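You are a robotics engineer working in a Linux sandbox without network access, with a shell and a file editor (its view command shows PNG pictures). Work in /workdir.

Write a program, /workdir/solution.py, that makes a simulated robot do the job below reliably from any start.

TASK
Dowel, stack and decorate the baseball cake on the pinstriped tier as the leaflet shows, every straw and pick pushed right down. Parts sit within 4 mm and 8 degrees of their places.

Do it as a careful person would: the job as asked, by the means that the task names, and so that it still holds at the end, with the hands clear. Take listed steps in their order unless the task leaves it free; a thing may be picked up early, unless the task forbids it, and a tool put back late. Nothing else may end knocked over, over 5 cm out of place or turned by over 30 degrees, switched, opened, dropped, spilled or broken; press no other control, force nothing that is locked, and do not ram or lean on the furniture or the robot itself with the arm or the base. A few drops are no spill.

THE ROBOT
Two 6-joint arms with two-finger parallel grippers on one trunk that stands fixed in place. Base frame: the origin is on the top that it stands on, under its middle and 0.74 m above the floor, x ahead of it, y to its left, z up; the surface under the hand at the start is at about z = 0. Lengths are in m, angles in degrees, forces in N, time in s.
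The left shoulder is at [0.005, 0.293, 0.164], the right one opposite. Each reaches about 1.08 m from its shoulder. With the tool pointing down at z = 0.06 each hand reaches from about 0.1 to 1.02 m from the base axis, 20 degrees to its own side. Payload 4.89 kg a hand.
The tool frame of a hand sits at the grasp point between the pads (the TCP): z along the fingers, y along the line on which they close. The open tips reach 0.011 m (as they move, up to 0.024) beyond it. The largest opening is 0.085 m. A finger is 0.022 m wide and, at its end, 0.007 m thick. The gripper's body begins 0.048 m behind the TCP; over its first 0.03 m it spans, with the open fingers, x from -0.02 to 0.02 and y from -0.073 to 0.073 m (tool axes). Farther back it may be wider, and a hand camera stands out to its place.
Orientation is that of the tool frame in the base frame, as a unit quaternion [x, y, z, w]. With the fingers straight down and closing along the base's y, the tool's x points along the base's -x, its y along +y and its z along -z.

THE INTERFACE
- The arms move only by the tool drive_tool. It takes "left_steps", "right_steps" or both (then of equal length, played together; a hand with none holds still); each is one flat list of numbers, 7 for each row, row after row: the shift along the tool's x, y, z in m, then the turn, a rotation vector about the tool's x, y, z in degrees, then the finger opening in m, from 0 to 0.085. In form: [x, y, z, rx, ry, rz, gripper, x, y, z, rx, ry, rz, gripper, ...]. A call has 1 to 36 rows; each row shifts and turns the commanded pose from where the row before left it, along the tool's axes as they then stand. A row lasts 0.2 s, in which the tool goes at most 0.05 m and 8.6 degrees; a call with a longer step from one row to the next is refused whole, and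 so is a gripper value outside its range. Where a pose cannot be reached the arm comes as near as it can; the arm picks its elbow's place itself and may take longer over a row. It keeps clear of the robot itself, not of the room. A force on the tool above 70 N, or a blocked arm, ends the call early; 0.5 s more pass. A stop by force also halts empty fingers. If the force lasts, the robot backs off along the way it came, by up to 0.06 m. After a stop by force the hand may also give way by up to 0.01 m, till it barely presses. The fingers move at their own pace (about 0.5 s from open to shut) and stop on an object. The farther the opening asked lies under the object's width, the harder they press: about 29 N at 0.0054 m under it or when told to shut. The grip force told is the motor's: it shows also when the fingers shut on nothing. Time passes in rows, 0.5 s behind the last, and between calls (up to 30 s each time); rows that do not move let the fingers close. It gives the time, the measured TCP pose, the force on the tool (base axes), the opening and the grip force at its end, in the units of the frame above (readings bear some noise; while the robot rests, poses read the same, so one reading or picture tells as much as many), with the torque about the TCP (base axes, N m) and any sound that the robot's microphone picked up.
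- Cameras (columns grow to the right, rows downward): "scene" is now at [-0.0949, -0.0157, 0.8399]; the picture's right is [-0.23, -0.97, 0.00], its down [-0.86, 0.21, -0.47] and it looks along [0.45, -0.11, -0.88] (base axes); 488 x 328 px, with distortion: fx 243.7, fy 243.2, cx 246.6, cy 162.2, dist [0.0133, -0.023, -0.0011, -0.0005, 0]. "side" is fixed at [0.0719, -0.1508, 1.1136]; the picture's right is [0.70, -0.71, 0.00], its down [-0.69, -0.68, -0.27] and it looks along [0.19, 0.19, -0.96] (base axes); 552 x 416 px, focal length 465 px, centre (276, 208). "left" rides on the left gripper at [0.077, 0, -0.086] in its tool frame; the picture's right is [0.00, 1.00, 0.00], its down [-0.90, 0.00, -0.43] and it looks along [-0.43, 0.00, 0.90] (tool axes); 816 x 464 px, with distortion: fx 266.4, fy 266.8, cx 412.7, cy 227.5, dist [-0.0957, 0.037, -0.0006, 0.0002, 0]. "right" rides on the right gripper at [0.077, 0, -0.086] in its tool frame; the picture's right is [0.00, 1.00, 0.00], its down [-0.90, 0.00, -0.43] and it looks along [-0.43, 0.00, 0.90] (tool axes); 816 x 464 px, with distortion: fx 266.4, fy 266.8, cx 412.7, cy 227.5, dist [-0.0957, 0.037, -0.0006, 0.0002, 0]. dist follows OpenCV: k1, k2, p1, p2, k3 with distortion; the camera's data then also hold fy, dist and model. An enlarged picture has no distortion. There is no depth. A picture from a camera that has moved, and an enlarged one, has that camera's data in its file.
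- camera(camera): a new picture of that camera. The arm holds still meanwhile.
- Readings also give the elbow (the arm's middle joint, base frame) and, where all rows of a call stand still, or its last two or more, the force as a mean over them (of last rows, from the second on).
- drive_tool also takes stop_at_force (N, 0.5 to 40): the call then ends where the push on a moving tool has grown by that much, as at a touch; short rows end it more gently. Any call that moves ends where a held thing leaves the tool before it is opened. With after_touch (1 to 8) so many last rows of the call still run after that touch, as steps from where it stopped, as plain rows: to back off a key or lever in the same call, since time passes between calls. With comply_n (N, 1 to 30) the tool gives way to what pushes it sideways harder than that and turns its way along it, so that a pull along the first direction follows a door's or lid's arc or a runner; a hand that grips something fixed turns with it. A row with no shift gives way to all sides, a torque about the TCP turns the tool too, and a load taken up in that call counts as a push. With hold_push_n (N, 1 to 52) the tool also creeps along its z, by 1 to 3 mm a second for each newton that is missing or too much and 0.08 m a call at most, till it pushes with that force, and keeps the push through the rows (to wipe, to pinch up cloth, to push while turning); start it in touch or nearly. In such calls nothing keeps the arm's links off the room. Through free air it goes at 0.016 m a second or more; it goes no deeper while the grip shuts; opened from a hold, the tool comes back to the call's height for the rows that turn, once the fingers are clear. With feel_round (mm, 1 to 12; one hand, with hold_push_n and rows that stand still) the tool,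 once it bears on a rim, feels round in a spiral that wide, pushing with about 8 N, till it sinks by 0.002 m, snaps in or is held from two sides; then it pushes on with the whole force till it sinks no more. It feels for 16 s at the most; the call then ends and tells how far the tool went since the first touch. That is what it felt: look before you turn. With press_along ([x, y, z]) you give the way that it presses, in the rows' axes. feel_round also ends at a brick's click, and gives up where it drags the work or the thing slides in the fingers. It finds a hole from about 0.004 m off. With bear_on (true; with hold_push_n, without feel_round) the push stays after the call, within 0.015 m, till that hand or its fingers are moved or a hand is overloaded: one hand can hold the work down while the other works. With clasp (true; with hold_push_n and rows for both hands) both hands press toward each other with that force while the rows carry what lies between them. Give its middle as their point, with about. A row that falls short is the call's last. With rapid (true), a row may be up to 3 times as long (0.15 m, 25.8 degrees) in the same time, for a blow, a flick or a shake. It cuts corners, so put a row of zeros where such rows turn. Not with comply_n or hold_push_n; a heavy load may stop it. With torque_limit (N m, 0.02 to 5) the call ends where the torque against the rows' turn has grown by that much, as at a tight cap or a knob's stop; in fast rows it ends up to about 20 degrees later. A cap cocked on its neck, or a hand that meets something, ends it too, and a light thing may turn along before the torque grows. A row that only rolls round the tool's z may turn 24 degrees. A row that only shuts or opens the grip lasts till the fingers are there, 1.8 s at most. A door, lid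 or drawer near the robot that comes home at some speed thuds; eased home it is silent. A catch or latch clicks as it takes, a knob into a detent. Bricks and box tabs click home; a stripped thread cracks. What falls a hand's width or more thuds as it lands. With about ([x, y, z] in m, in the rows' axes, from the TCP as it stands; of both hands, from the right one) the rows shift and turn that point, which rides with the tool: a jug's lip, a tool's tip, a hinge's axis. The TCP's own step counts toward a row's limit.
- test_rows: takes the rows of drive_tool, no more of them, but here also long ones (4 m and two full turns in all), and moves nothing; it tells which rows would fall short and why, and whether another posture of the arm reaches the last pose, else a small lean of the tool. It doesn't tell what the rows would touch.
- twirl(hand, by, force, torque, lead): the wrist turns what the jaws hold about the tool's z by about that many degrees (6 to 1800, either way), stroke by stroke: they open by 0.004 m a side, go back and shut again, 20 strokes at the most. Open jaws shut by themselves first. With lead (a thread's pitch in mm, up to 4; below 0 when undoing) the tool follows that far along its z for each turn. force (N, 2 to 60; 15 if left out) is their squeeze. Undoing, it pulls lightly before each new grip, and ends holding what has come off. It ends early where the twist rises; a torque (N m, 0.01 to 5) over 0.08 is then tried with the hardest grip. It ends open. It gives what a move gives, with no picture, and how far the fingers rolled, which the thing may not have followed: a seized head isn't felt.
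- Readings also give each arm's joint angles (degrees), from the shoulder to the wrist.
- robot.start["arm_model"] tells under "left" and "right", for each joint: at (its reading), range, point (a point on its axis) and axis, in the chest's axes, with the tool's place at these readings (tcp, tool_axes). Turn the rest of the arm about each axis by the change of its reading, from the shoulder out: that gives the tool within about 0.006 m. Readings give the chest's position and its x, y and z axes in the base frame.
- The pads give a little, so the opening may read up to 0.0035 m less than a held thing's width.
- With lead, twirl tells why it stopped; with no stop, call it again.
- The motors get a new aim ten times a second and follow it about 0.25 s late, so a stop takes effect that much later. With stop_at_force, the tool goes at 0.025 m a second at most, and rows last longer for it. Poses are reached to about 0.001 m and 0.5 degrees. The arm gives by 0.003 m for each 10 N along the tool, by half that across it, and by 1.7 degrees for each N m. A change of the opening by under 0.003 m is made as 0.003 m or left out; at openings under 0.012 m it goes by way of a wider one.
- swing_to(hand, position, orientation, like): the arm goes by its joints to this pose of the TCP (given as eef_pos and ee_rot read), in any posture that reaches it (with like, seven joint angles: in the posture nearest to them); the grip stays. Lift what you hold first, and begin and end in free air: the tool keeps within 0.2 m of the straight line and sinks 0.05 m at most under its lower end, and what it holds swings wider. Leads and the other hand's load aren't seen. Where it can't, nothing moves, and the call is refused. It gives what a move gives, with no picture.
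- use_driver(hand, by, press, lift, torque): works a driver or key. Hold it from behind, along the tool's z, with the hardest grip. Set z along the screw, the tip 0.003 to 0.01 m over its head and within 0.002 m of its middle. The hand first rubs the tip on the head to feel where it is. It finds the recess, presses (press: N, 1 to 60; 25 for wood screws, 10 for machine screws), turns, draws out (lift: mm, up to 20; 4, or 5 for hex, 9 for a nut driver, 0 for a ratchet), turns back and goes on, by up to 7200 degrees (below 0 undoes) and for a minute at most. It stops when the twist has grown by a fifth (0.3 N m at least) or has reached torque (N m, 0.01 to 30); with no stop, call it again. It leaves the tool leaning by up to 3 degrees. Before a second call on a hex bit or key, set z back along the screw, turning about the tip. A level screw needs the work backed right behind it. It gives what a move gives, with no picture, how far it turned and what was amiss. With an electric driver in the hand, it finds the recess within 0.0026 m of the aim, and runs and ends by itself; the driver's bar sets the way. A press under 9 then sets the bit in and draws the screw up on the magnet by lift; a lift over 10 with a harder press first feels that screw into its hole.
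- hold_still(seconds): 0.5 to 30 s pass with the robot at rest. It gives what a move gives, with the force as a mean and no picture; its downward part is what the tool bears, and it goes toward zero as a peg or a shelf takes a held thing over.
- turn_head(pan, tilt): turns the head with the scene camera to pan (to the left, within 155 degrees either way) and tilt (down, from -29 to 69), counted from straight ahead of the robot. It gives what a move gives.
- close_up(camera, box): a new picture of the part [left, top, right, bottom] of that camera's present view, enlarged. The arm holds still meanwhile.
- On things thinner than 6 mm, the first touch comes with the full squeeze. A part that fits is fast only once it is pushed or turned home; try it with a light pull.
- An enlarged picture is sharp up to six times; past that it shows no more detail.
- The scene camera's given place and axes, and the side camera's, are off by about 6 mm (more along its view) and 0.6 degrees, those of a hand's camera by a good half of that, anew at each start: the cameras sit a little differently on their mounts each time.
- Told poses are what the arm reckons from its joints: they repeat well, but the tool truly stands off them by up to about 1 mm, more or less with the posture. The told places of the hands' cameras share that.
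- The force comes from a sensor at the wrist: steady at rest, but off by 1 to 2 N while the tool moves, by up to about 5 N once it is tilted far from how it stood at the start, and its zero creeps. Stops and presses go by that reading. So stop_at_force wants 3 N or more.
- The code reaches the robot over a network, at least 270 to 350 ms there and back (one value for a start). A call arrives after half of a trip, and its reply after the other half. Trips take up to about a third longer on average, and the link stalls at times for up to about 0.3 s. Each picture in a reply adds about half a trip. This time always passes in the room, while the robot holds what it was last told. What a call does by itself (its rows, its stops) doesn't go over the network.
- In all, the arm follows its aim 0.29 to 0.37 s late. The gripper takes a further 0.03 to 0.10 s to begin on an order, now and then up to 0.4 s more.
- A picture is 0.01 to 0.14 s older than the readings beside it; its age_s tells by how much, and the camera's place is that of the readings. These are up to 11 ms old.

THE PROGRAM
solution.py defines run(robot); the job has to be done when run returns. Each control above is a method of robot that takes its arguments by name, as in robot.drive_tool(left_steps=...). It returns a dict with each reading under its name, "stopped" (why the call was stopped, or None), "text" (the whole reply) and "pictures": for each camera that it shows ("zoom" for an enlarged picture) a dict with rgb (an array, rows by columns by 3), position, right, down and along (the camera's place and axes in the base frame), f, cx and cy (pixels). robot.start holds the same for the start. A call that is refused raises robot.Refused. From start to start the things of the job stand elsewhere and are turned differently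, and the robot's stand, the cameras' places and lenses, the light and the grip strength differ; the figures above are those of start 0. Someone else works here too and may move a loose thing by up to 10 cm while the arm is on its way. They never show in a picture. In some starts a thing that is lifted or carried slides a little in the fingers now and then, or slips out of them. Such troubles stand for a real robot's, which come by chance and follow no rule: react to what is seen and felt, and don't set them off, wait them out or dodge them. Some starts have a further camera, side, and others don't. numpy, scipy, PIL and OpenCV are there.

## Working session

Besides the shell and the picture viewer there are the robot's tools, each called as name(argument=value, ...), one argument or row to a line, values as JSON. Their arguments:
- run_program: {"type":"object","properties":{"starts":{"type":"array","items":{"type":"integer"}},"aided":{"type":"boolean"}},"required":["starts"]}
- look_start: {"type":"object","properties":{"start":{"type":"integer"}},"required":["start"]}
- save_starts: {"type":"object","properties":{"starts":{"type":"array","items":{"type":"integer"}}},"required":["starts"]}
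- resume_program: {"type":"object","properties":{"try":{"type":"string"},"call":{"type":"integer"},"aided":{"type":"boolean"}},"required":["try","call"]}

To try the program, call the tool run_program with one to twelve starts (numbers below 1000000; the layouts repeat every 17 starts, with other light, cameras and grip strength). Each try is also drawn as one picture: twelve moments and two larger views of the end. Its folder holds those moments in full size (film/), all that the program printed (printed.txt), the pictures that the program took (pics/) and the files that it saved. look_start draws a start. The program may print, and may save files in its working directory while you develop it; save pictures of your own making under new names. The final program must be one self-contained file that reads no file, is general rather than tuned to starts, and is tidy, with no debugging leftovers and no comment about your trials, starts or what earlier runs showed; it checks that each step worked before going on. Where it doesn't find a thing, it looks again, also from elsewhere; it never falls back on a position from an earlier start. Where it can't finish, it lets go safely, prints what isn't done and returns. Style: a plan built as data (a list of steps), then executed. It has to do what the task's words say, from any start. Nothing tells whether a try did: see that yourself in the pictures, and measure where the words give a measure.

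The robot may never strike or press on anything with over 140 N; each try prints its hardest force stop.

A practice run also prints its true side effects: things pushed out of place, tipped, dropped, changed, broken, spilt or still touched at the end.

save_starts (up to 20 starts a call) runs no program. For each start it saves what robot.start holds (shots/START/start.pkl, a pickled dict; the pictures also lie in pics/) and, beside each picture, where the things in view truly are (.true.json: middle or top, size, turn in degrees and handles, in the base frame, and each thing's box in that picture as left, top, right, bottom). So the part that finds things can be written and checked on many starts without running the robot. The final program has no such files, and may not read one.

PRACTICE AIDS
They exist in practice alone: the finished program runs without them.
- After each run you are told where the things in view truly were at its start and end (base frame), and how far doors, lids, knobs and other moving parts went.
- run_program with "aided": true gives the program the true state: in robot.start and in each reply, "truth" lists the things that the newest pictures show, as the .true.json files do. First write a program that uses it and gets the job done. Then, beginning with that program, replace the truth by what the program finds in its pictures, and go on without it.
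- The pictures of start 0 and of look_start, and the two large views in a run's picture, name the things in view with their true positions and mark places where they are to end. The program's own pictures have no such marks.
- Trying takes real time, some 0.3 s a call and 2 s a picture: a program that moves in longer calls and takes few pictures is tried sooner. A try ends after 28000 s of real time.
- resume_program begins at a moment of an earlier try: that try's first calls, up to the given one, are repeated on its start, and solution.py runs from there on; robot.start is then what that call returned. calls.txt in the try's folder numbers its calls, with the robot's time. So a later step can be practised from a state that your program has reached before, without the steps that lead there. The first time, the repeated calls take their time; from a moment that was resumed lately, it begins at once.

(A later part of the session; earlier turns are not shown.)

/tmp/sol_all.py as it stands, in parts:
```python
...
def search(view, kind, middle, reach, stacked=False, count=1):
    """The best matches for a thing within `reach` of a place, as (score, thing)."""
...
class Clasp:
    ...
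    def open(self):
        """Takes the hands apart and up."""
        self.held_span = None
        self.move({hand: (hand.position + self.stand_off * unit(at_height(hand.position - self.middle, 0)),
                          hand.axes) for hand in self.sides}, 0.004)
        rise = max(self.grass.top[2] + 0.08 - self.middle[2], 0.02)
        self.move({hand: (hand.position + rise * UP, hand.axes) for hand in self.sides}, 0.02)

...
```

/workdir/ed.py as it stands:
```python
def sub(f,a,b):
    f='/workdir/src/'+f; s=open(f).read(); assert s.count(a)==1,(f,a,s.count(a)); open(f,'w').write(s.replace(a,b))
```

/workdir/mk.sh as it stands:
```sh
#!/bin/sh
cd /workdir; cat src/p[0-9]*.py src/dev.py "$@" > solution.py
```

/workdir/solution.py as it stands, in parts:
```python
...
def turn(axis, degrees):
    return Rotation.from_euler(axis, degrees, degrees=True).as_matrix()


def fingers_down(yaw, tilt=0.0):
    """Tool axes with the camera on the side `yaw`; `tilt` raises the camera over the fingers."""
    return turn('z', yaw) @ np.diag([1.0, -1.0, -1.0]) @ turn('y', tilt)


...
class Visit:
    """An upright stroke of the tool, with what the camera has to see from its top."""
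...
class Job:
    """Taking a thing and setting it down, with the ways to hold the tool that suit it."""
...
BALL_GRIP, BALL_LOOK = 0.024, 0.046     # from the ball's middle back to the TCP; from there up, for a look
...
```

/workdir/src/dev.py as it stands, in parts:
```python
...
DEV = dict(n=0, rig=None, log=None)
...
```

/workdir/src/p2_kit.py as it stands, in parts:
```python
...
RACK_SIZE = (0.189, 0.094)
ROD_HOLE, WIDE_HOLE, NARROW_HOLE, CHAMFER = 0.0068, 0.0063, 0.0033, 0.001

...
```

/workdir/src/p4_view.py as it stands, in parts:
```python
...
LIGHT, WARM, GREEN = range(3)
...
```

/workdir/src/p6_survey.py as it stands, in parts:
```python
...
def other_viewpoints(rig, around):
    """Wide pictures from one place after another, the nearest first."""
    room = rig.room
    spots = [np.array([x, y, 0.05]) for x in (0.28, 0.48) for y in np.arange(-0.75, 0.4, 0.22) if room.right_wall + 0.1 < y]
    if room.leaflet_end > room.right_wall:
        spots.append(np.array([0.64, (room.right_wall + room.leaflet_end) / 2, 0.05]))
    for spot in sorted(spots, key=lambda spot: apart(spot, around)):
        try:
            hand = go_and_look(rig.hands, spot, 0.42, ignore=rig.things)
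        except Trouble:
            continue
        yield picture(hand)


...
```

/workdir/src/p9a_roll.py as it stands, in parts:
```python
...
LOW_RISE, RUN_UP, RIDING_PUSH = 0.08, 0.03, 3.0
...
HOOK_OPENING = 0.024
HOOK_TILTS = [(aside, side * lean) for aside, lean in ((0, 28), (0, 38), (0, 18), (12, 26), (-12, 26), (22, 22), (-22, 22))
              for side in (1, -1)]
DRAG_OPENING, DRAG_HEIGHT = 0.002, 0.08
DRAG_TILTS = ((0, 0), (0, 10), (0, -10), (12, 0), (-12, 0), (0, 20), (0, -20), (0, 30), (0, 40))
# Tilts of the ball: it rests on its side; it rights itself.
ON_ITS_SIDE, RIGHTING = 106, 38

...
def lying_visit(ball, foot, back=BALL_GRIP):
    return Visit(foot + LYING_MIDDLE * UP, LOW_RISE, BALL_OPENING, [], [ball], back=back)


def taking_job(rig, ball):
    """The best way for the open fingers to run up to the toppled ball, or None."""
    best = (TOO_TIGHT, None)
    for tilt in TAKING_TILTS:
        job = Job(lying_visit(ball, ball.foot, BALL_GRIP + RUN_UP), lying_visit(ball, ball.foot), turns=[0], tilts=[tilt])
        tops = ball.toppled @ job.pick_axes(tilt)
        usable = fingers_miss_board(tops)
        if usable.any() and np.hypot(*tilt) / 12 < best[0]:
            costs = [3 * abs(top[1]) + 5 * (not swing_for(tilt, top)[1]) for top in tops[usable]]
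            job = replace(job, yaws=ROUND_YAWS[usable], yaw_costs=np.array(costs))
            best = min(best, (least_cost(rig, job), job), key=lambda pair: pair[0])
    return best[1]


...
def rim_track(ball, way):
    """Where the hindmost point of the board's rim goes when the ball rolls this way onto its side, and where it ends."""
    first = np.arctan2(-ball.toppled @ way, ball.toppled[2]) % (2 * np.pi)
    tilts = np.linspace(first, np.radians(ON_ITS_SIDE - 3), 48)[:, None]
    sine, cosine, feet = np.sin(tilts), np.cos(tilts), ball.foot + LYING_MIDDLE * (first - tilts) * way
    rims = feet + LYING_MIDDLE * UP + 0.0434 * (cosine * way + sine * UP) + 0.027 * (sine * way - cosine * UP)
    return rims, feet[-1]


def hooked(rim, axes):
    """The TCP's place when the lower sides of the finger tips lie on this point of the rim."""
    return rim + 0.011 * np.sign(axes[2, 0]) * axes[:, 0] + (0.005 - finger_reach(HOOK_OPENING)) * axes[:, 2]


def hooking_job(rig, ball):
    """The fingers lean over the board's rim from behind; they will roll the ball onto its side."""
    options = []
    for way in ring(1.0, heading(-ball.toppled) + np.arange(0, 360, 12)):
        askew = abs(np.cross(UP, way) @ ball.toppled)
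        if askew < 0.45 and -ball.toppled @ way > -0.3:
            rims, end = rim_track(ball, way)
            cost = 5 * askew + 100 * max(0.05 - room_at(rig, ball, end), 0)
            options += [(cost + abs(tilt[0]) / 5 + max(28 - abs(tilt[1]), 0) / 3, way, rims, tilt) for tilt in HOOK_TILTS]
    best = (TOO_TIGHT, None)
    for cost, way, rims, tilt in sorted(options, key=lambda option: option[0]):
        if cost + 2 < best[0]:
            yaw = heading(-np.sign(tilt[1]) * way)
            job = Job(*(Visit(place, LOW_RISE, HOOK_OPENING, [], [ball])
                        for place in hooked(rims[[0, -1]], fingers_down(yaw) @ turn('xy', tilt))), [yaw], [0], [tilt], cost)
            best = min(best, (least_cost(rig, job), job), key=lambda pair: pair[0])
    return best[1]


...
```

```bash
cd /workdir; cat > fin.sh <<'E'
#!/bin/sh
cd /workdir; cat src/p[0-9]*.py | grep -v '# dev$' > final.py
python3 - <<'F'
import ast,re,collections
s=open('final.py').read(); t=ast.parse(s)
words=collections.Counter(re.findall(r'[A-Za-z_]\w*',s))
names=set()
for n in ast.walk(t):
    if isinstance(n,(ast.FunctionDef,ast.ClassDef)): names.add(n.name)
    if isinstance(n,ast.Name) and isinstance(n.ctx,ast.Store): names.add(n.id)
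    if isinstance(n,ast.alias): names.add(n.asname or n.name)
    if isinstance(n,ast.Attribute) and isinstance(n.ctx,ast.Store): names.add(n.attr)
print('once:',[n for n in names if words[n]==1])
for f in ast.walk(t):
    if isinstance(f,ast.FunctionDef):
        st={n.id for n in ast.walk(f) if isinstance(n,ast.Name) and isinstance(n.ctx,ast.Store)}|{a.arg for a in f.args.args}
        ld={n.id for n in ast.walk(f) if isinstance(n,ast.Name) and isinstance(n.ctx,ast.Load)}
        if st-ld-{'_','self'}: print('unused in',f.name,st-ld-{'_','self'})
print('dev:',[l for l in s.splitlines() if re.search(r'\b(DEV|note|keepv|brief|tr|pickle|truth|open)\(|DEV|truth',l)])
print('long:',[(i+1,len(l)) for i,l in enumerate(s.splitlines()) if len(l)>120], len(s.splitlines()))
import builtins
g=set(dir(builtins))|names|{a.arg for n in ast.walk(t) if isinstance(n,ast.arguments) for a in n.args+n.kwonlyargs+[x for x in (n.vararg,n.kwarg) if x]}|{n.name for n in ast.walk(t) if isinstance(n,ast.ExceptHandler)}
print('undefined:',{n.id for n in ast.walk(t) if isinstance(n,ast.Name)}-g)
F
E
chmod +x fin.sh; ./fin.sh; cat src/p1_arm.py
```

```text
once: ['ROD_HOLE', 'WARM']
dev: ['    def open(self):', '        clasp.open()']
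long: [(1541, 124), (2513, 123), (2558, 122), (2611, 121), (2632, 122), (2638, 124)] 2901
undefined: set()
import itertools
from contextlib import contextmanager, suppress
from dataclasses import astuple, dataclass, field, replace
from functools import cached_property

import cv2
import numpy as np
from scipy.ndimage import maximum_filter1d
from scipy.optimize import least_squares, linear_sum_assignment
from scipy.signal import find_peaks
from scipy.spatial.transform import Rotation

UP = np.array([0.0, 0.0, 1.0])


class Trouble(Exception):
    """A step did not work out."""


class OutOfReach(Trouble):
    """No arm has a free posture for it."""


# ---------------------------------------------------------------- geometry

def wrap(degrees, period=360.0):
    return (degrees + period / 2) % period - period / 2


def heading(vector):
    return float(np.degrees(np.arctan2(vector[1], vector[0])))


def toward(degrees):
    return np.array([np.cos(np.radians(degrees)), np.sin(np.radians(degrees)), 0.0])


def unit(vector):
    return vector / np.linalg.norm(vector, axis=-1, keepdims=True)


def at_height(point, z):
    return np.array([point[0], point[1], z])


def apart(a, b):
    """Distance as seen from above."""
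    return float(np.hypot(a[0] - b[0], a[1] - b[1]))


def turn(axis, degrees):
    return Rotation.from_euler(axis, degrees, degrees=True).as_matrix()


def fingers_down(yaw, tilt=0.0):
    """Tool axes with the camera on the side `yaw`; `tilt` raises the camera over the fingers."""
    return turn('z', yaw) @ np.diag([1.0, -1.0, -1.0]) @ turn('y', tilt)


# ---------------------------------------------------------------- the arms

CAMERA = np.array([0.077, 0.0, -0.086])
HOUSING, UPPER_ARM, FOREARM, GRIPPER, LOAD = range(5)
LEAST_GAP = np.array([-0.001, 0.002, 0.002, 0.002, 0.002])


def finger_reach(opening):
    """How far the finger tips stand beyond the TCP."""
    return 0.024 - 0.013 * (opening / 0.085) ** 3


def gripper_balls(opening):
    """Balls (x, y, z, radius) that cover the gripper, in the tool frame."""
    tip, half = finger_reach(opening), opening / 2
    balls = [(0, 0, -0.065, 0.02), (-0.042, 0, -0.122, 0.02), (0.055, 0, -0.12, 0.022)]
    for side in (1, -1):
        balls += [(0, side * (half + 0.004), tip - 0.009, 0.011),
                  (0, side * (half + 0.005), tip - 0.026, 0.012),
                  (0, side * (half + 0.014), tip - 0.045, 0.018),
                  (0, side * (half / 2 + 0.035), -0.048, 0.019),
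                  (0, side * 0.055, -0.073, 0.02), (0, side * 0.027, -0.068, 0.021),
                  (0.02, side * 0.02, -0.103, 0.02), (-0.02, side * 0.02, -0.103, 0.02),
                  (-0.046, side * 0.008, -0.096, 0.016), (0.083, side * 0.009, -0.103, 0.022)]
    return np.array(balls)


class Arm:
    """Kinematics of one six-joint arm; the left one is the mirror image of the right."""

    SHOULDER = np.array([0.06, -0.42, 0.164])
    UPPER, FORE, SIDE, WRIST, TOOL = 0.425, 0.392, 0.134, 0.1, 0.242
    LOW = np.array([-165.0, -90.0, 10.0, -60.0, 15.0, -173.0])
    HIGH = np.array([165.0, 105.0, 159.0, 265.0, 165.0, 173.0])

    def __init__(self, name):
        self.name = name
        self.mirror = np.array([1.0, 1.0 if name == 'right' else -1.0, 1.0])
        self.berth = 0.0        # added to the size of the shoulder, which sweeps low over the bench

    @staticmethod
    def _plane(q1):
        zero = np.zeros_like(q1)
        return (np.stack([np.cos(q1), np.sin(q1), zero], -1),
                np.stack([-np.sin(q1), np.cos(q1), zero], -1))

    @staticmethod
    def _lean(out, angle):
        return np.sin(angle)[:, None] * out + np.cos(angle)[:, None] * UP

    def solve(self, positions, axes):
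        """Joint angles for tool poses; NaN where a pose is out of reach."""
        positions = np.atleast_2d(positions) * self.mirror
        axes = np.broadcast_to(axes, (len(positions), 3, 3))
        x, z = axes[:, :, 0] * self.mirror, axes[:, :, 2] * self.mirror
        wrist = positions - self.TOOL * z - self.SHOULDER
        radius = np.hypot(wrist[:, 0], wrist[:, 1])
        with np.errstate(invalid='ignore', divide='ignore'):
            q1 = np.arctan2(wrist[:, 1], wrist[:, 0]) - np.arcsin(self.SIDE / radius)
            out, side = self._plane(q1)
            q5 = np.arccos((z * side).sum(1))
            pitch = np.arctan2(-(z * out).sum(1), -z[:, 2])
            offset = self._lean(out, pitch + np.pi / 2)
            joint = wrist - self.WRIST * offset
            u, v = (joint * out).sum(1), joint[:, 2]
            q3 = np.arccos((u * u + v * v - self.UPPER ** 2 - self.FORE ** 2)
                           / (2 * self.UPPER * self.FORE))
            q2 = np.arctan2(u, v) - np.arctan2(self.FORE * np.sin(q3),
                                               self.UPPER + self.FORE * np.cos(q3))
            q6 = np.arctan2((x * np.cross(offset, z)).sum(1), -(x * offset).sum(1))
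            q = np.degrees(np.stack([q1, q2, q3, q2 + q3 - pitch, q5, q6], 1))
            q[~(((q >= self.LOW) & (q <= self.HIGH)).all(1) & (radius > 0.185))] = np.nan
        return q

    def _chain(self, joints):
        """The links as (from, to, radius, group), and the tool pose, for the right arm."""
        q1, q2, q3, q4, q5, q6 = np.radians(np.atleast_2d(joints)).T
        out, side = self._plane(q1)
        elbow = self.SHOULDER + self.UPPER * self._lean(out, q2)
        joint = elbow + self.FORE * self._lean(out, q2 + q3)
        offset = self._lean(out, q2 + q3 - q4 + np.pi / 2)
        wrist = joint + self.SIDE * side + self.WRIST * offset
        z = (np.sin(q5)[:, None] * self._lean(out, q2 + q3 - q4 + np.pi)
             + np.cos(q5)[:, None] * side)
        x = np.sin(q6)[:, None] * np.cross(offset, z) - np.cos(q6)[:, None] * offset
        root, top = self.SHOULDER + 0.138 * side, elbow + 0.138 * side
        links = [(self.SHOULDER + 0.05 * side, root, 0.06, 2, HOUSING),
                 (root, root, 0.083 + self.berth, 1, HOUSING),
                 (0.85 * root + 0.15 * top, top, 0.08, 7, UPPER_ARM),
                 (elbow + 0.007 * side, joint + 0.007 * side, 0.06, 9, FOREARM),
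                 (joint - 0.01 * side, joint + self.SIDE * side, 0.052, 4, FOREARM),
                 (wrist - 0.11 * offset, wrist + 0.005 * offset, 0.05, 4, FOREARM),
                 (wrist - 0.02 * z, wrist + 0.122 * z, 0.044, 5, GRIPPER)]
        return links, wrist + self.TOOL * z, x, z

    def poses(self, joints):
        _, tcp, x, z = self._chain(joints)
        x, z = x * self.mirror, z * self.mirror
        return tcp * self.mirror, np.stack([x, np.cross(z, x), z], -1)

    def body(self, joints, opening, load=None):
        """Balls that cover the arm and its load: centres for each posture, radii, groups."""
        links = self._chain(joints)[0]
        tcp, axes = self.poses(joints)
        centres, radii, groups = [], [], []
        for start, end, radius, count, group in links:
            share = np.linspace(0, 1, count)[:, None]
            centres.append((start[:, None] * (1 - share) + end[:, None] * share) * self.mirror)
            radii += [radius] * count
            groups += [group] * count
        for balls, group in ((gripper_balls(opening), GRIPPER), (load, LOAD)):
            if balls is not None:
                centres.append(tcp[:, None] + balls[:, :3] @ axes.transpose(0, 2, 1))
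                radii += list(balls[:, 3])
                groups += [group] * len(balls)
        return np.concatenate(centres, 1), np.array(radii), np.array(groups)

    def distance(self, point):
        return apart(point, self.SHOULDER * self.mirror)

    def column(self):
        """The fixed column under the shoulder, as a post."""
        x, y, z = self.SHOULDER * self.mirror
        return post((x, y), 0.066, z + 0.07)


# ---------------------------------------------------------------- the room

def post(centre, radius, top, foot=0.0, rounding=0.0):
    """An upright cylinder with rounded edges."""
    return (centre[0], centre[1], radius, foot, top, rounding)


def gap_to_posts(points, posts):
    if not len(posts):
        return np.full(points.shape[:-1], np.inf)
    x, y, radius, foot, top, rounding = np.array(posts, np.float32).T
    points = points.astype(np.float32)[..., None]
    across = np.hypot(points[..., 0, :] - x, points[..., 1, :] - y) - radius + rounding
    along = np.maximum(points[..., 2, :] - top, foot - points[..., 2, :]) + rounding
    gap = (np.hypot(np.maximum(across, 0), np.maximum(along, 0))
           + np.minimum(np.maximum(across, along), 0) - rounding)
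    return gap.min(-1)


def gap_between(centres, radii, others, other_radii):
    """For each ball of each posture, the gap to the nearest of the other balls."""
    squares = ((centres ** 2).sum(-1)[..., None] + (others ** 2).sum(-1)[..., None, :]
               - 2 * centres @ np.swapaxes(others, -1, -2))
    return (np.sqrt(np.maximum(squares, 0)) - other_radii).min(-1) - radii


MAST = [post((0.0, 0.0), 0.055, 0.1), post((-0.03, 0.0), 0.028, 0.25), post((-0.055, 0.0), 0.032, 0.5),
        post((-0.09, 0.0), 0.035, 0.75), post((-0.1, 0.0), 0.12, 1.0, foot=0.72)]


@dataclass
class Room:
    """The fixed surroundings, as limits beyond which the bench is not known to be free."""
    right_wall: float = -9.0
    leaflet_foot: float = 0.55
    leaflet_end: float = -9.0
    neighbour: float = 9.0

    def gap(self, points):
        return np.minimum(points[..., 2], self.side_gap(points))

    def side_gap(self, points):
        """The gap to all but the bench itself."""
        x, y, z = np.moveaxis(points, -1, 0)
        leaflet = np.maximum.reduce([0.89 * (self.leaflet_foot + 0.5 * z - x), z - 0.27,
                                     self.leaflet_end - y])
        tray = np.maximum.reduce([self.neighbour - y, 0.7 * (self.neighbour - y + z - 0.025),
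                                  z - 0.085, 0.2 - x])
        kit = np.maximum.reduce([self.neighbour + 0.15 - y, z - 0.2, 0.22 - x])
        back_wall = min(self.leaflet_foot, 0.55) + 0.21
        return np.minimum.reduce([y - self.right_wall, back_wall - x, leaflet, tray, kit])


def densely(path):
    """Postures close together along a path."""
    return np.concatenate([np.linspace(a, b, int(abs(b - a)[:5].max() / 1.5 + abs(b - a)[5] / 8) + 2)
                           for a, b in zip(path, path[1:])])


@dataclass
class Space:
    """Everything that one arm has to keep clear of."""
    arm: Arm
    room: Room
    posts: list
    other: tuple = None

    def gaps(self, joints, opening, load=None):
        """The smallest gap of each group of links in each posture; some count for less."""
        joints = np.atleast_2d(joints)
        gaps = np.full((len(joints), LOAD + 1), -1.0)
        valid = np.flatnonzero(np.isfinite(joints).all(1))
        for chunk in np.array_split(valid, len(valid) // 300 + 1):
            if len(chunk):
                gaps[chunk] = self._gaps(*self.arm.body(joints[chunk], opening, load))
        return gaps

    def _gaps(self, centres, radii, groups):
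        gap = np.minimum(self.room.gap(centres), gap_to_posts(centres, self.posts + MAST)) - radii
        gap[:, groups == HOUSING] *= 2
        if self.other is not None:
            gap = np.minimum(gap, 0.6 * gap_between(centres, radii, *self.other) + 0.004)
        hand, trunk = groups >= GRIPPER, groups <= UPPER_ARM
        own = np.minimum(
            gap_between(centres[:, hand], radii[hand], centres[:, trunk], radii[trunk]),
            gap_to_posts(centres[:, hand], [self.arm.column()]) - radii[hand])
        gap[:, hand] = np.minimum(gap[:, hand], 0.7 * own + 0.004)
        return np.stack([gap[:, groups == g].min(1, initial=1.0) for g in range(LOAD + 1)], 1)

    def shoulder_gap(self, start, goals):
        """The smallest gap that the shoulder passes when the first joint turns to each goal."""
        turns = np.arange(-180, 181)
        centres, radii, groups = self.arm.body([(start + t, 0, 90, 90, 90, 0) for t in turns], 0.0)
        housing = groups == HOUSING
        gap = 2 * (gap_to_posts(centres[:, housing], self.posts) - radii[housing]).min(1)
        passed = np.r_[np.minimum.accumulate(gap[180::-1])[:0:-1], np.minimum.accumulate(gap[180:])]
        passed = np.where(passed > gap[180] - 0.002, gap, passed)
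        return np.interp(np.nan_to_num(goals) - start, turns, passed)

    def route(self, start, goal, opening, load=None):
        """A short list of postures with free straight joint moves between, and its spare room."""
        ends = self.gaps([start, goal], opening, load).min(0)
        wanted = np.minimum(ends - 0.002, [0.015, 0.015, 0.02, 0.025, 0.02])
        legs = {}

        def leg(a, b):
            key = (a.tobytes(), b.tobytes())
            if key not in legs:
                legs[key] = self.gaps(densely([a, b]), opening, load).min(0)
            return legs[key]

        best, best_slack = None, -np.inf
        for path in self._paths(start, goal):
            gaps = np.min([leg(a, b) for a, b in zip(path, path[1:])], axis=0)
            slack = (gaps - wanted)[1:].min() + 0.2 * min(gaps[HOUSING] - wanted[HOUSING], 0)
            if slack > best_slack and (gaps >= np.minimum(wanted, LEAST_GAP)).all():
                best, best_slack = path, slack
                if slack >= 0:
                    break
        return best, best_slack

    def _paths(self, start, goal):
        """Ways to try, the shortest first: direct, raised at either end, turning separately."""
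        paths = []
        for a, b in itertools.product([start] + self._above(start), [goal] + self._above(goal)):
            for middle in ([], [np.r_[b[0], a[1:]]], [np.r_[a[0], b[1:]]], [np.r_[a[:5], b[5]]],
                           [np.r_[b[:5], a[5]]]):
                path = [start, a, *middle, b, goal]
                paths.append([q for i, q in enumerate(path) if i == 0 or q is not path[i - 1]])
        return sorted(paths, key=lambda p: sum(abs(b - a).max() + 5 for a, b in zip(p, p[1:])))

    def _above(self, joints):
        """Postures with the tool higher up than in this one, also drawn in or pushed out."""
        (tcp,), (axes,) = self.arm.poses(joints)
        out = unit(at_height(tcp - self.arm.SHOULDER * self.arm.mirror, 0))
        places = [tcp + rise * UP + shift * out for rise, shift in
                  ((0.06, 0), (0.14, 0), (0.25, 0), (0.1, -0.08), (0.2, -0.2), (0.15, 0.12))]
        return [q for q in self.arm.solve(places, axes) if np.isfinite(q).all()]
```

```bash
cd /workdir; sed -n 1,80p src/p4_view.py; sed -n '/^def holes_of/,/^def fit_ball_yaw/p' src/p5_find.py; sed -n '/^def colour_of/,$p' src/p5_find.py
```

```text
# ---------------------------------------------------------------- cameras

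CAMERA_AXES = np.array([[0.0, 1.0, 0.0], [-0.902, 0.0, -0.432], [-0.432, 0.0, 0.902]])
CLEAR_RAY = np.array([-np.sin(np.radians(10)), 0.0, np.cos(np.radians(10))])
TONES = np.array([[1 / 3, 1 / 3, 1 / 3], [1, 0, -1], [-0.5, 1, -0.5]], np.float32)
LIGHT, WARM, GREEN = range(3)
LOOK_TILTS = (10, 20, 0, 30, -10, 42, -22)


class View:
    """A hand camera's picture, with its geometry corrected by what is known of the mount."""

    def __init__(self, picture, hand):
        self.rgb = np.ascontiguousarray(picture['rgb'])
        self.focus = np.array([picture['f'], picture.get('fy', picture['f'])], float)
        self.middle = np.array([picture['cx'], picture['cy']], float)
        self.lens = np.array(picture.get('dist', np.zeros(5)), float)
        self.told = (np.array(picture['position'], float),
                     np.array([picture['right'], picture['down'], picture['along']], float))
        self.tcp, self.name = hand.position, hand.name  # dev
        self.tool, self.grey = hand.axes, hand.grey
        self.remount(hand.mount)

    @cached_property
    def _logs(self):
        return np.log(cv2.GaussianBlur(self.rgb.astype(np.float32), (0, 0), 0.7) + 10) @ TONES.T

    def measure_grey(self):
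        """The tones of the bench, from a wide picture's part that is clear of the fingers."""
        return np.median(self._logs[:len(self.rgb) * 5 // 9], axis=(0, 1))

    @cached_property
    def tones(self):
        """Brightness, warmth and greenness, as log ratios to the bench's grey."""
        return self._logs - self.grey

    def slopes(self, blur):
        """How the tones change to the right and downward, over one blur width."""
        smooth = cv2.GaussianBlur(self.tones * np.float32([1, 1, 1.5]), (0, 0), blur)
        return [slope * blur for slope in np.gradient(smooth, axis=(1, 0))]

    def remount(self, mount):
        """Applies a shift (m) and a turn (rad) of the camera, both in the tool's axes."""
        self.origin = self.told[0] + self.tool @ mount[:3]
        self.axes = self.told[1] @ Rotation.from_rotvec(self.tool @ mount[3:]).as_matrix().T

    def project(self, points):
        local = (np.asarray(points, float) - self.origin) @ self.axes.T
        flat = local[..., :2] / np.maximum(local[..., 2:], 1e-3)
        square = np.minimum((flat ** 2).sum(-1, keepdims=True), 4.0)
        return self.middle + self.focus * flat * (1 + self.lens[0] * square + self.lens[1] * square ** 2)

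    def rays(self, pixels):
        bent = flat = (np.asarray(pixels, float) - self.middle) / self.focus
        for _ in range(8):
            square = (flat ** 2).sum(-1, keepdims=True)
            flat = bent / (1 + self.lens[0] * square + self.lens[1] * square ** 2)
        return flat @ self.axes[:2] + self.axes[2]

    def on_level(self, pixels, z):
        rays = self.rays(pixels)
        return self.origin + rays * (z - self.origin[2]) / rays[..., 2:]

    def pixel_size(self, point):
        return float((point - self.origin) @ self.axes[2] / self.focus[0])

    def holds(self, points, border=2):
        pixels = self.project(points)
        return ((pixels >= border) & (pixels < np.array(self.rgb.shape[1::-1]) - border)).all(-1)

    def clear_of_fingers(self, points):
        local = (points - self.origin) @ self.tool
        return local[..., 0] > -0.66 * local[..., 2]

    def sample(self, image, points):
        """The values of an image of this view where the points appear."""
        pixels = self.project(points).astype(np.float32)
        flat = pixels.reshape(-1, 2)
def holes_of(kind):
    """A tier's holes as (place in its frame, radius)."""
    if kind == 'base':
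        return ([(hole, WIDE_HOLE) for hole in STRAW_HOLES]
                + [(hole, NARROW_HOLE) for hole in CANDLE_HOLES + PENNANT_HOLES])
    return [(hole, WIDE_HOLE) for hole in GRASS_HOLES] if kind == 'grass' else [(np.zeros(3), NARROW_HOLE)]


def sight_holes(view, tier, holes, reach=0.004):
    """Those of the tier's holes that the picture shows, as (place in its frame, place seen)."""
    top = TOPS[tier.kind]
    edges, seen = Edges(view, tier.point((0, 0, top)), 0.0003), []
    for local, radius in holes:
        expected = tier.point(local, top)
        if view.holds(expected, 10):
            shift, score = edges.slide(hole_outline(expected, radius), reach, 0.0004)
            if score > 0.3:
                seen.append((local, expected + shift))
    return seen


def fit_tier(view, tier, reach=0.004, filled=()):
    """The tier as its free holes in the picture place it, or None; a single hole keeps the yaw."""
    holes = [hole for hole in holes_of(tier.kind) if not any(apart(hole[0], place) < 0.01 for place in filled)]
    if not holes:
        return tier
    seen = sight_holes(view, tier, holes, reach)
    while len(seen) >= min(len(holes), 3):
        local, found = (np.array(points) @ [1, 1j, 0] for points in zip(*seen))
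        twist = np.vdot(local - local.mean(), found - found.mean()) or np.exp(1j * np.radians(tier.yaw))
        centres = found - local * twist / abs(twist)
        errors = abs(centres - centres.mean())
        if errors.max() < 0.001:
            foot = np.array([centres.mean().real, centres.mean().imag, tier.foot[2]])
            return replace(tier, foot=foot, yaw=float(np.angle(twist, deg=True)))
        del seen[errors.argmax()]
    return None


def fit_squeezed_grass(view, grass):
    """The grass tier as its holes place it while it is squeezed and may have sunk, or None."""
    for sunk in (0, 0.006, -0.006, 0.012, 0.018, 0.024):
        guess = replace(grass, foot=grass.foot - sunk * UP)
        seen = sight_holes(view, guess, holes_of('grass'), 0.007)
        if len(seen) == 3:
            local, found = (np.array(points)[:, :2] for points in zip(*seen))
            left, scales, right = np.linalg.svd((found - found.mean(0)).T @ np.linalg.pinv(local.T))
            if abs(scales[0] - 1) < 0.05 and scales[1] > 0.89 * scales[0]:
                top = view.origin + (at_height(found.mean(0), guess.top[2]) - view.origin) / scales[0]
                yaw = grass.yaw + wrap(heading((left @ right)[:, 0]) - grass.yaw)
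                return replace(grass, foot=top - GRASS_TOP * UP, yaw=yaw)
    return None


def fit_ball_yaw(view, ball):
def colour_of(kind, tones):
    """How well the tones fit the colour of a kind of stick."""
    _, warm, green = np.moveaxis(tones, -1, 0)
    if kind == 'long straw':
        return ramp(warm, 0.25, -0.3)
    if kind in ('short straw', 'red pennant'):
        return ramp(green, -0.08, -0.3) * ramp(warm, *((1.0, 0.7) if kind == 'short straw' else (0.4, 0.7)))
    if kind == 'rod':
        return ramp(abs(warm - 0.45), 0.3, 0.15) * ramp(green, 0.04, 0.07)
    if kind == 'candle':
        return ramp(warm, 0.6, 0.9) * ramp(abs(green - 0.07), 0.2, 0.12)
    return ramp(warm, 0.5, 0.8) * ramp(green, 0.13, 0.28)


def likeness(views, stick):
    """How well the pictures show the stick's colour where the stick would be."""
    points = np.array([stick.point(local) for local in STICKS[stick.kind].coloured])
    points = points + np.array([np.zeros(3)] + ring(0.0025, range(0, 360, 60)))[:, None]
    values = []
    for view in views:
        shown = view.holds(points).all(0)
        if shown.mean() >= 0.5:
            values.append(colour_of(stick.kind, view.sample(view.tones, points[:, shown])).mean(1).max())
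    return np.mean(values) if values else 0.0


def read_rack(views, rack, kinds):
    """Deals the kinds out to the rack's slots by their colours; gives the fit and the sticks."""
    def best(kind, slot):
        yaws = rack.yaw + np.arange(0, STICKS[kind].flat or 1, 90)
        options = [Thing(kind, rack.point(slot, STICKS[kind].racked), yaw, rack) for yaw in yaws]
        return max(((likeness(views, stick), stick) for stick in options), key=lambda pair: pair[0])

    table = {kind: [best(kind, slot) for slot in SLOTS] for kind in set(kinds)}
    scores = np.array([[score for score, _ in table[kind]] for kind in kinds])
    rows, slots = linear_sum_assignment(-scores)
    return scores[rows, slots].mean(), [table[kinds[row]][slot][1] for row, slot in zip(rows, slots)]


def fit_mount(views, base):
    """How a hand's camera sits on its mount, from pictures of the base tier's holes."""
    sightings = []
    for view in views:
        score, tier = search(view, 'base', base.foot, 0.03)[0]
        seen = sight_holes(view, tier, holes_of('base')) if score > SURE['base'] else []
        if len(seen) >= 5:
            sightings.append((view, np.array([local for local, _ in seen]),
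                              view.project([place for _, place in seen])))
    if len(sightings) < 2:
        return None

    def errors(guess):
        tier, out = Thing('base', at_height(guess[6:8], 0), np.degrees(guess[8])), []
        for view, holes, pixels in sightings:
            view.remount(guess[:6])
            places = tier.foot + holes @ turn('z', tier.yaw).T
            out.append((view.on_level(pixels, BASE_TOP) - places)[:, :2].ravel() / 0.0003)
        return np.concatenate(out + [guess[:3] / 0.004, guess[3:6] / 0.006])

    fit = least_squares(errors, np.r_[np.zeros(6), base.foot[:2], np.radians(base.yaw)], x_scale=0.001)
    return fit.x[:6] if np.std(fit.fun[:-6]) < 1.5 else None


def shaft(view, top, radius, low, high, weight):
    """Both sides of an upright cylinder, between two heights counted from `top`."""
    side = radius * unit(np.cross(UP, top - view.origin))
    return joined(*(edge(top + low * UP + way * side, top + high * UP + way * side, 12, weight / 2)
                    for way in (1, -1)))


def head_outline(view, stick):
    """The edges around a stick's upper end."""
    top = stick.point((0, 0, STICKS[stick.kind].length))
    far = heading(top - view.origin) + np.arange(-80, 81, 10)
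    if 'straw' in stick.kind:
        return joined(arc(top, 0.006), arc(top, 0.0052, weight=0.6), shaft(view, top, 0.006, -0.022, 0, 1))
    if stick.kind == 'rod':
        return joined(arc(top, 0.0037), shaft(view, top, 0.006, -0.05, -0.006, 1.5))
    if stick.kind == 'candle':
        return joined(arc(top, 0.0045, weight=0.7), arc(top - 0.004 * UP, 0.0064, far),
                      shaft(view, top, 0.0064, -0.026, -0.004, 1))
    if stick.kind != 'star':
        flag = [edge(stick.point((0.004, y, 0.134)), stick.point((0.03, y, 0.127)), 8, 0.2)
                for y in (0.0013, -0.0013)]
        return joined(arc(top, 0.003, weight=1.5), shaft(view, top, 0.003, -0.03, 0, 1), *flag)
    rim = [(radius * np.sin(angle), 0.06 + radius * np.cos(angle))
           for radius, angle in zip((0.022, 0.0095) * 3, np.radians(np.arange(-72, 73, 36)))]
    faces = [[stick.point((x, y, z)) for x, z in rim] for y in (0.004, -0.004)]
    return joined(*(edge(a, b, 6, 2) for a, b in list(zip(*faces))[::2]),
                  *(edge(a, b, 6) for face in faces for a, b in zip(face, face[1:])))


def fit_stick(view, stick, reach=0.005):
    """The stick, upright under its top as a close picture shows that, and how sure this is."""
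    stick = replace(stick, foot=stick.point((STICKS[stick.kind].lean, 0, 0)))
    outline = head_outline(view, stick)
    shift, score = Edges(view, outline.points[0], 0.0003).slide(outline, reach, 0.0004)
    return replace(stick, foot=stick.foot + shift), score


def fit_tip(view, tip, radius, middle):
    """Where a held stick's lower end is seen against a dark hole, and how clearly; its height is taken as known.

    The end lies near the plane between the pads, of which `middle` is a point."""
    edges, side = Edges(view, tip, 0.00025), view.tool[:, 1]
    away = unit(at_height(tip - view.origin, 0))
    start = tip - (tip - middle) @ side * side
    end = arc(start, radius, heading(-away) + np.arange(-65, 66, 5))
    sides = shaft(view, start, radius, 0.001, 0.001 + 3.5 * radius, 1)
    shifts = np.array([along * away + across * side for along in np.arange(-0.006, 0.0061, 0.0002)
                       for across in np.arange(-0.0044, 0.0045, 0.0002)])[:, None]
    clearness = edges.score(end, shifts, pale=True)
    best = np.argmax(clearness + 0.3 * edges.score(end, shifts) + 0.7 * edges.score(sides, shifts))
    note('tip', round(clearness[best], 2), ((start + shifts[best, 0] - tip) @ np.array([away, side]).T * 1000).round(1), round(shifts[best, 0] @ side * 1000, 1))  # dev
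    return start + shifts[best, 0], clearness[best]


def hole_is_bare(view, hole):
    """Whether most of a narrow hole shows dark."""
    light = np.float32(view.tones[..., LIGHT])
    around = np.median(view.sample(light, hole + np.array(ring(0.0065, range(0, 360, 20)))))
    inside = view.sample(light, hole + np.array(ring(0.0008, range(0, 360, 60)) + ring(0.002, range(0, 360, 30))))
    note('bare', np.percentile(around - inside, (0, 30, 50)).round(2))  # dev
    return np.mean(inside < around - 0.75) > 0.7


def fit_hole(view, hole, tip, stem):
    """Where a hole is that a held stick partly hides; None if it is unclear."""
    outline = hole_outline(hole, stem + 0.0003)
    rays = view.origin - outline.points
    heights = tip[2] - hole[2] + np.linspace(0, 0.05, 50)[:, None, None]
    sight_lines = outline.points + rays / rays[:, 2:] * heights
    hidden = (np.linalg.norm((sight_lines - tip)[..., :2], axis=-1) < stem + 0.0005).any(0)
    outline.weights = outline.weights * np.where(hidden, 0.05, 1)
    shift, score = Edges(view, hole, 0.0003).slide(outline, 0.005, 0.0004)
    note('hole', round(score, 2), (shift[:2] * 1000).round(1), round(hidden.mean(), 2))  # dev
    return hole + shift if score > 0.5 else None


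def straw_pride(view, straw):
    """How far a straw stands out of its hole, by how far its colour reaches; None if it is not there."""
    ray = straw.top - view.origin
    away, spans = unit(at_height(ray, 0)), np.arange(0.002, 0.024, 0.0002)
    points = straw.top + np.outer(spans, away)[:, None] + np.outer((-0.001, 0, 0.001), np.cross(UP, away))
    coloured = colour_of(straw.kind, view.sample(view.tones, points)).mean(1) > 0.5
    if coloured.sum() < 3:
        return None
    return (spans[coloured][-1] - STICKS[straw.kind].stem) * -ray[2] / (ray @ away)


def first_line(views, outline, axis, reach):
    """How far a straight outline goes along an axis till it lies on an edge, or None."""
    ticks = np.arange(0, reach, 0.002)
    shifts = np.outer(ticks, axis)[:, None]
    scores = np.max([Edges(view, outline.points.mean(0) + axis * reach / 2, 0.0015).score(outline, shifts)
                     * view.clear_of_fingers(outline.points + shifts).mean(1) for view in views], axis=0)
    peaks = find_peaks(scores, height=max(0.12, 0.55 * scores.max()))[0]
    note('line', axis, [(round(ticks[i], 3), round(scores[i], 2)) for i in peaks])  # dev
    return ticks[peaks[0]] if len(peaks) else None


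def first_faint_line(view, start, end, axis, reach):
    """The same for a faint edge, which has to show in each third of its length; 0 if there is none."""
    ticks, thirds = np.arange(0, reach, 0.002), np.linspace(start, end, 4)
    edges = Edges(view, start, 0.0015)
    scores = [edges.score(edge(a, b), np.outer(ticks, axis)[:, None]) for a, b in zip(thirds, thirds[1:])]
    peaks = find_peaks(maximum_filter1d(scores, 3).min(0), height=0.045)[0]
    return ticks[peaks[0]] if len(peaks) else 0.0
```

```bash
cd /workdir; for n in 1541 2513 2558 2611 2632 2638; do sed -n ${n}p final.py; done; cat > /tmp/e.py <<'E'
from ed import sub
sub('p2_kit.py','ROD_HOLE, WIDE_HOLE, NARROW_HOLE, CHAMFER = 0.0068, 0.0063, 0.0033, 0.001','WIDE_HOLE, NARROW_HOLE, CHAMFER = 0.0063, 0.0033, 0.001')
sub('p4_view.py','LIGHT, WARM, GREEN = range(3)','LIGHT, GREEN = 0, 2')
sub('p6_survey.py','''    spots = [np.array([x, y, 0.05]) for x in (0.28, 0.48) for y in np.arange(-0.75, 0.4, 0.22) if room.right_wall + 0.1 < y]
''','''    spots = [np.array([x, y, 0.05]) for x in (0.28, 0.48) for y in np.arange(-0.75, 0.4, 0.22)
             if room.right_wall + 0.1 < y]
''')
sub('p9a_roll.py','''HOOK_TILTS = [(aside, side * lean) for aside, lean in ((0, 28), (0, 38), (0, 18), (12, 26), (-12, 26), (22, 22), (-22, 22))
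              for side in (1, -1)]''','''HOOK_LEANS = ((0, 28), (0, 38), (0, 18), (12, 26), (-12, 26), (22, 22), (-22, 22))
HOOK_TILTS = [(aside, side * lean) for aside, lean in HOOK_LEANS for side in (1, -1)]''')
sub('p9a_roll.py','''        job = Job(lying_visit(ball, ball.foot, BALL_GRIP + RUN_UP), lying_visit(ball, ball.foot), turns=[0], tilts=[tilt])
''','''        job = Job(lying_visit(ball, ball.foot, BALL_GRIP + RUN_UP), lying_visit(ball, ball.foot),
                  turns=[0], tilts=[tilt])
''')
sub('p9a_roll.py','''"""Where the hindmost point of the board's rim goes when the ball rolls this way onto its side, and where it ends."""''','''"""The way of the hindmost point of the board's rim as the ball rolls onto its side, and where the ball ends."""''')
sub('p9a_roll.py','''            options += [(cost + abs(tilt[0]) / 5 + max(28 - abs(tilt[1]), 0) / 3, way, rims, tilt) for tilt in HOOK_TILTS]
''','''            options += [(cost + abs(tilt[0]) / 5 + max(28 - abs(tilt[1]), 0) / 3, way, rims, tilt)
                        for tilt in HOOK_TILTS]
''')
sub('p9a_roll.py','''            job = Job(*(Visit(place, LOW_RISE, HOOK_OPENING, [], [ball])
                        for place in hooked(rims[[0, -1]], fingers_down(yaw) @ turn('xy', tilt))), [yaw], [0], [tilt], cost)
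''','''            ends = hooked(rims[[0, -1]], fingers_down(yaw) @ turn('xy', tilt))
            job = Job(*(Visit(end, LOW_RISE, HOOK_OPENING, [], [ball]) for end in ends), [yaw], [0], [tilt], cost)
''')
sub('p9a_roll.py','''# Tilts of the ball: it rests on its side; it rights itself.
ON_ITS_SIDE, RIGHTING = 106, 38''','''ON_ITS_SIDE, RIGHTING = 106, 38     # tilts at which the ball rests on its side, and from which it rights itself''')
E
python3 /tmp/e.py; ./fin.sh; ./mk.sh; python3 -m py_compile solution.py
```

```text
    spots = [np.array([x, y, 0.05]) for x in (0.28, 0.48) for y in np.arange(-0.75, 0.4, 0.22) if room.right_wall + 0.1 < y]
HOOK_TILTS = [(aside, side * lean) for aside, lean in ((0, 28), (0, 38), (0, 18), (12, 26), (-12, 26), (22, 22), (-22, 22))
        job = Job(lying_visit(ball, ball.foot, BALL_GRIP + RUN_UP), lying_visit(ball, ball.foot), turns=[0], tilts=[tilt])
    """Where the hindmost point of the board's rim goes when the ball rolls this way onto its side, and where it ends."""
            options += [(cost + abs(tilt[0]) / 5 + max(28 - abs(tilt[1]), 0) / 3, way, rims, tilt) for tilt in HOOK_TILTS]
                        for place in hooked(rims[[0, -1]], fingers_down(yaw) @ turn('xy', tilt))), [yaw], [0], [tilt], cost)
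once: []
dev: ['    def open(self):', '        clasp.open()']
long: [] 2903
undefined: set()
```

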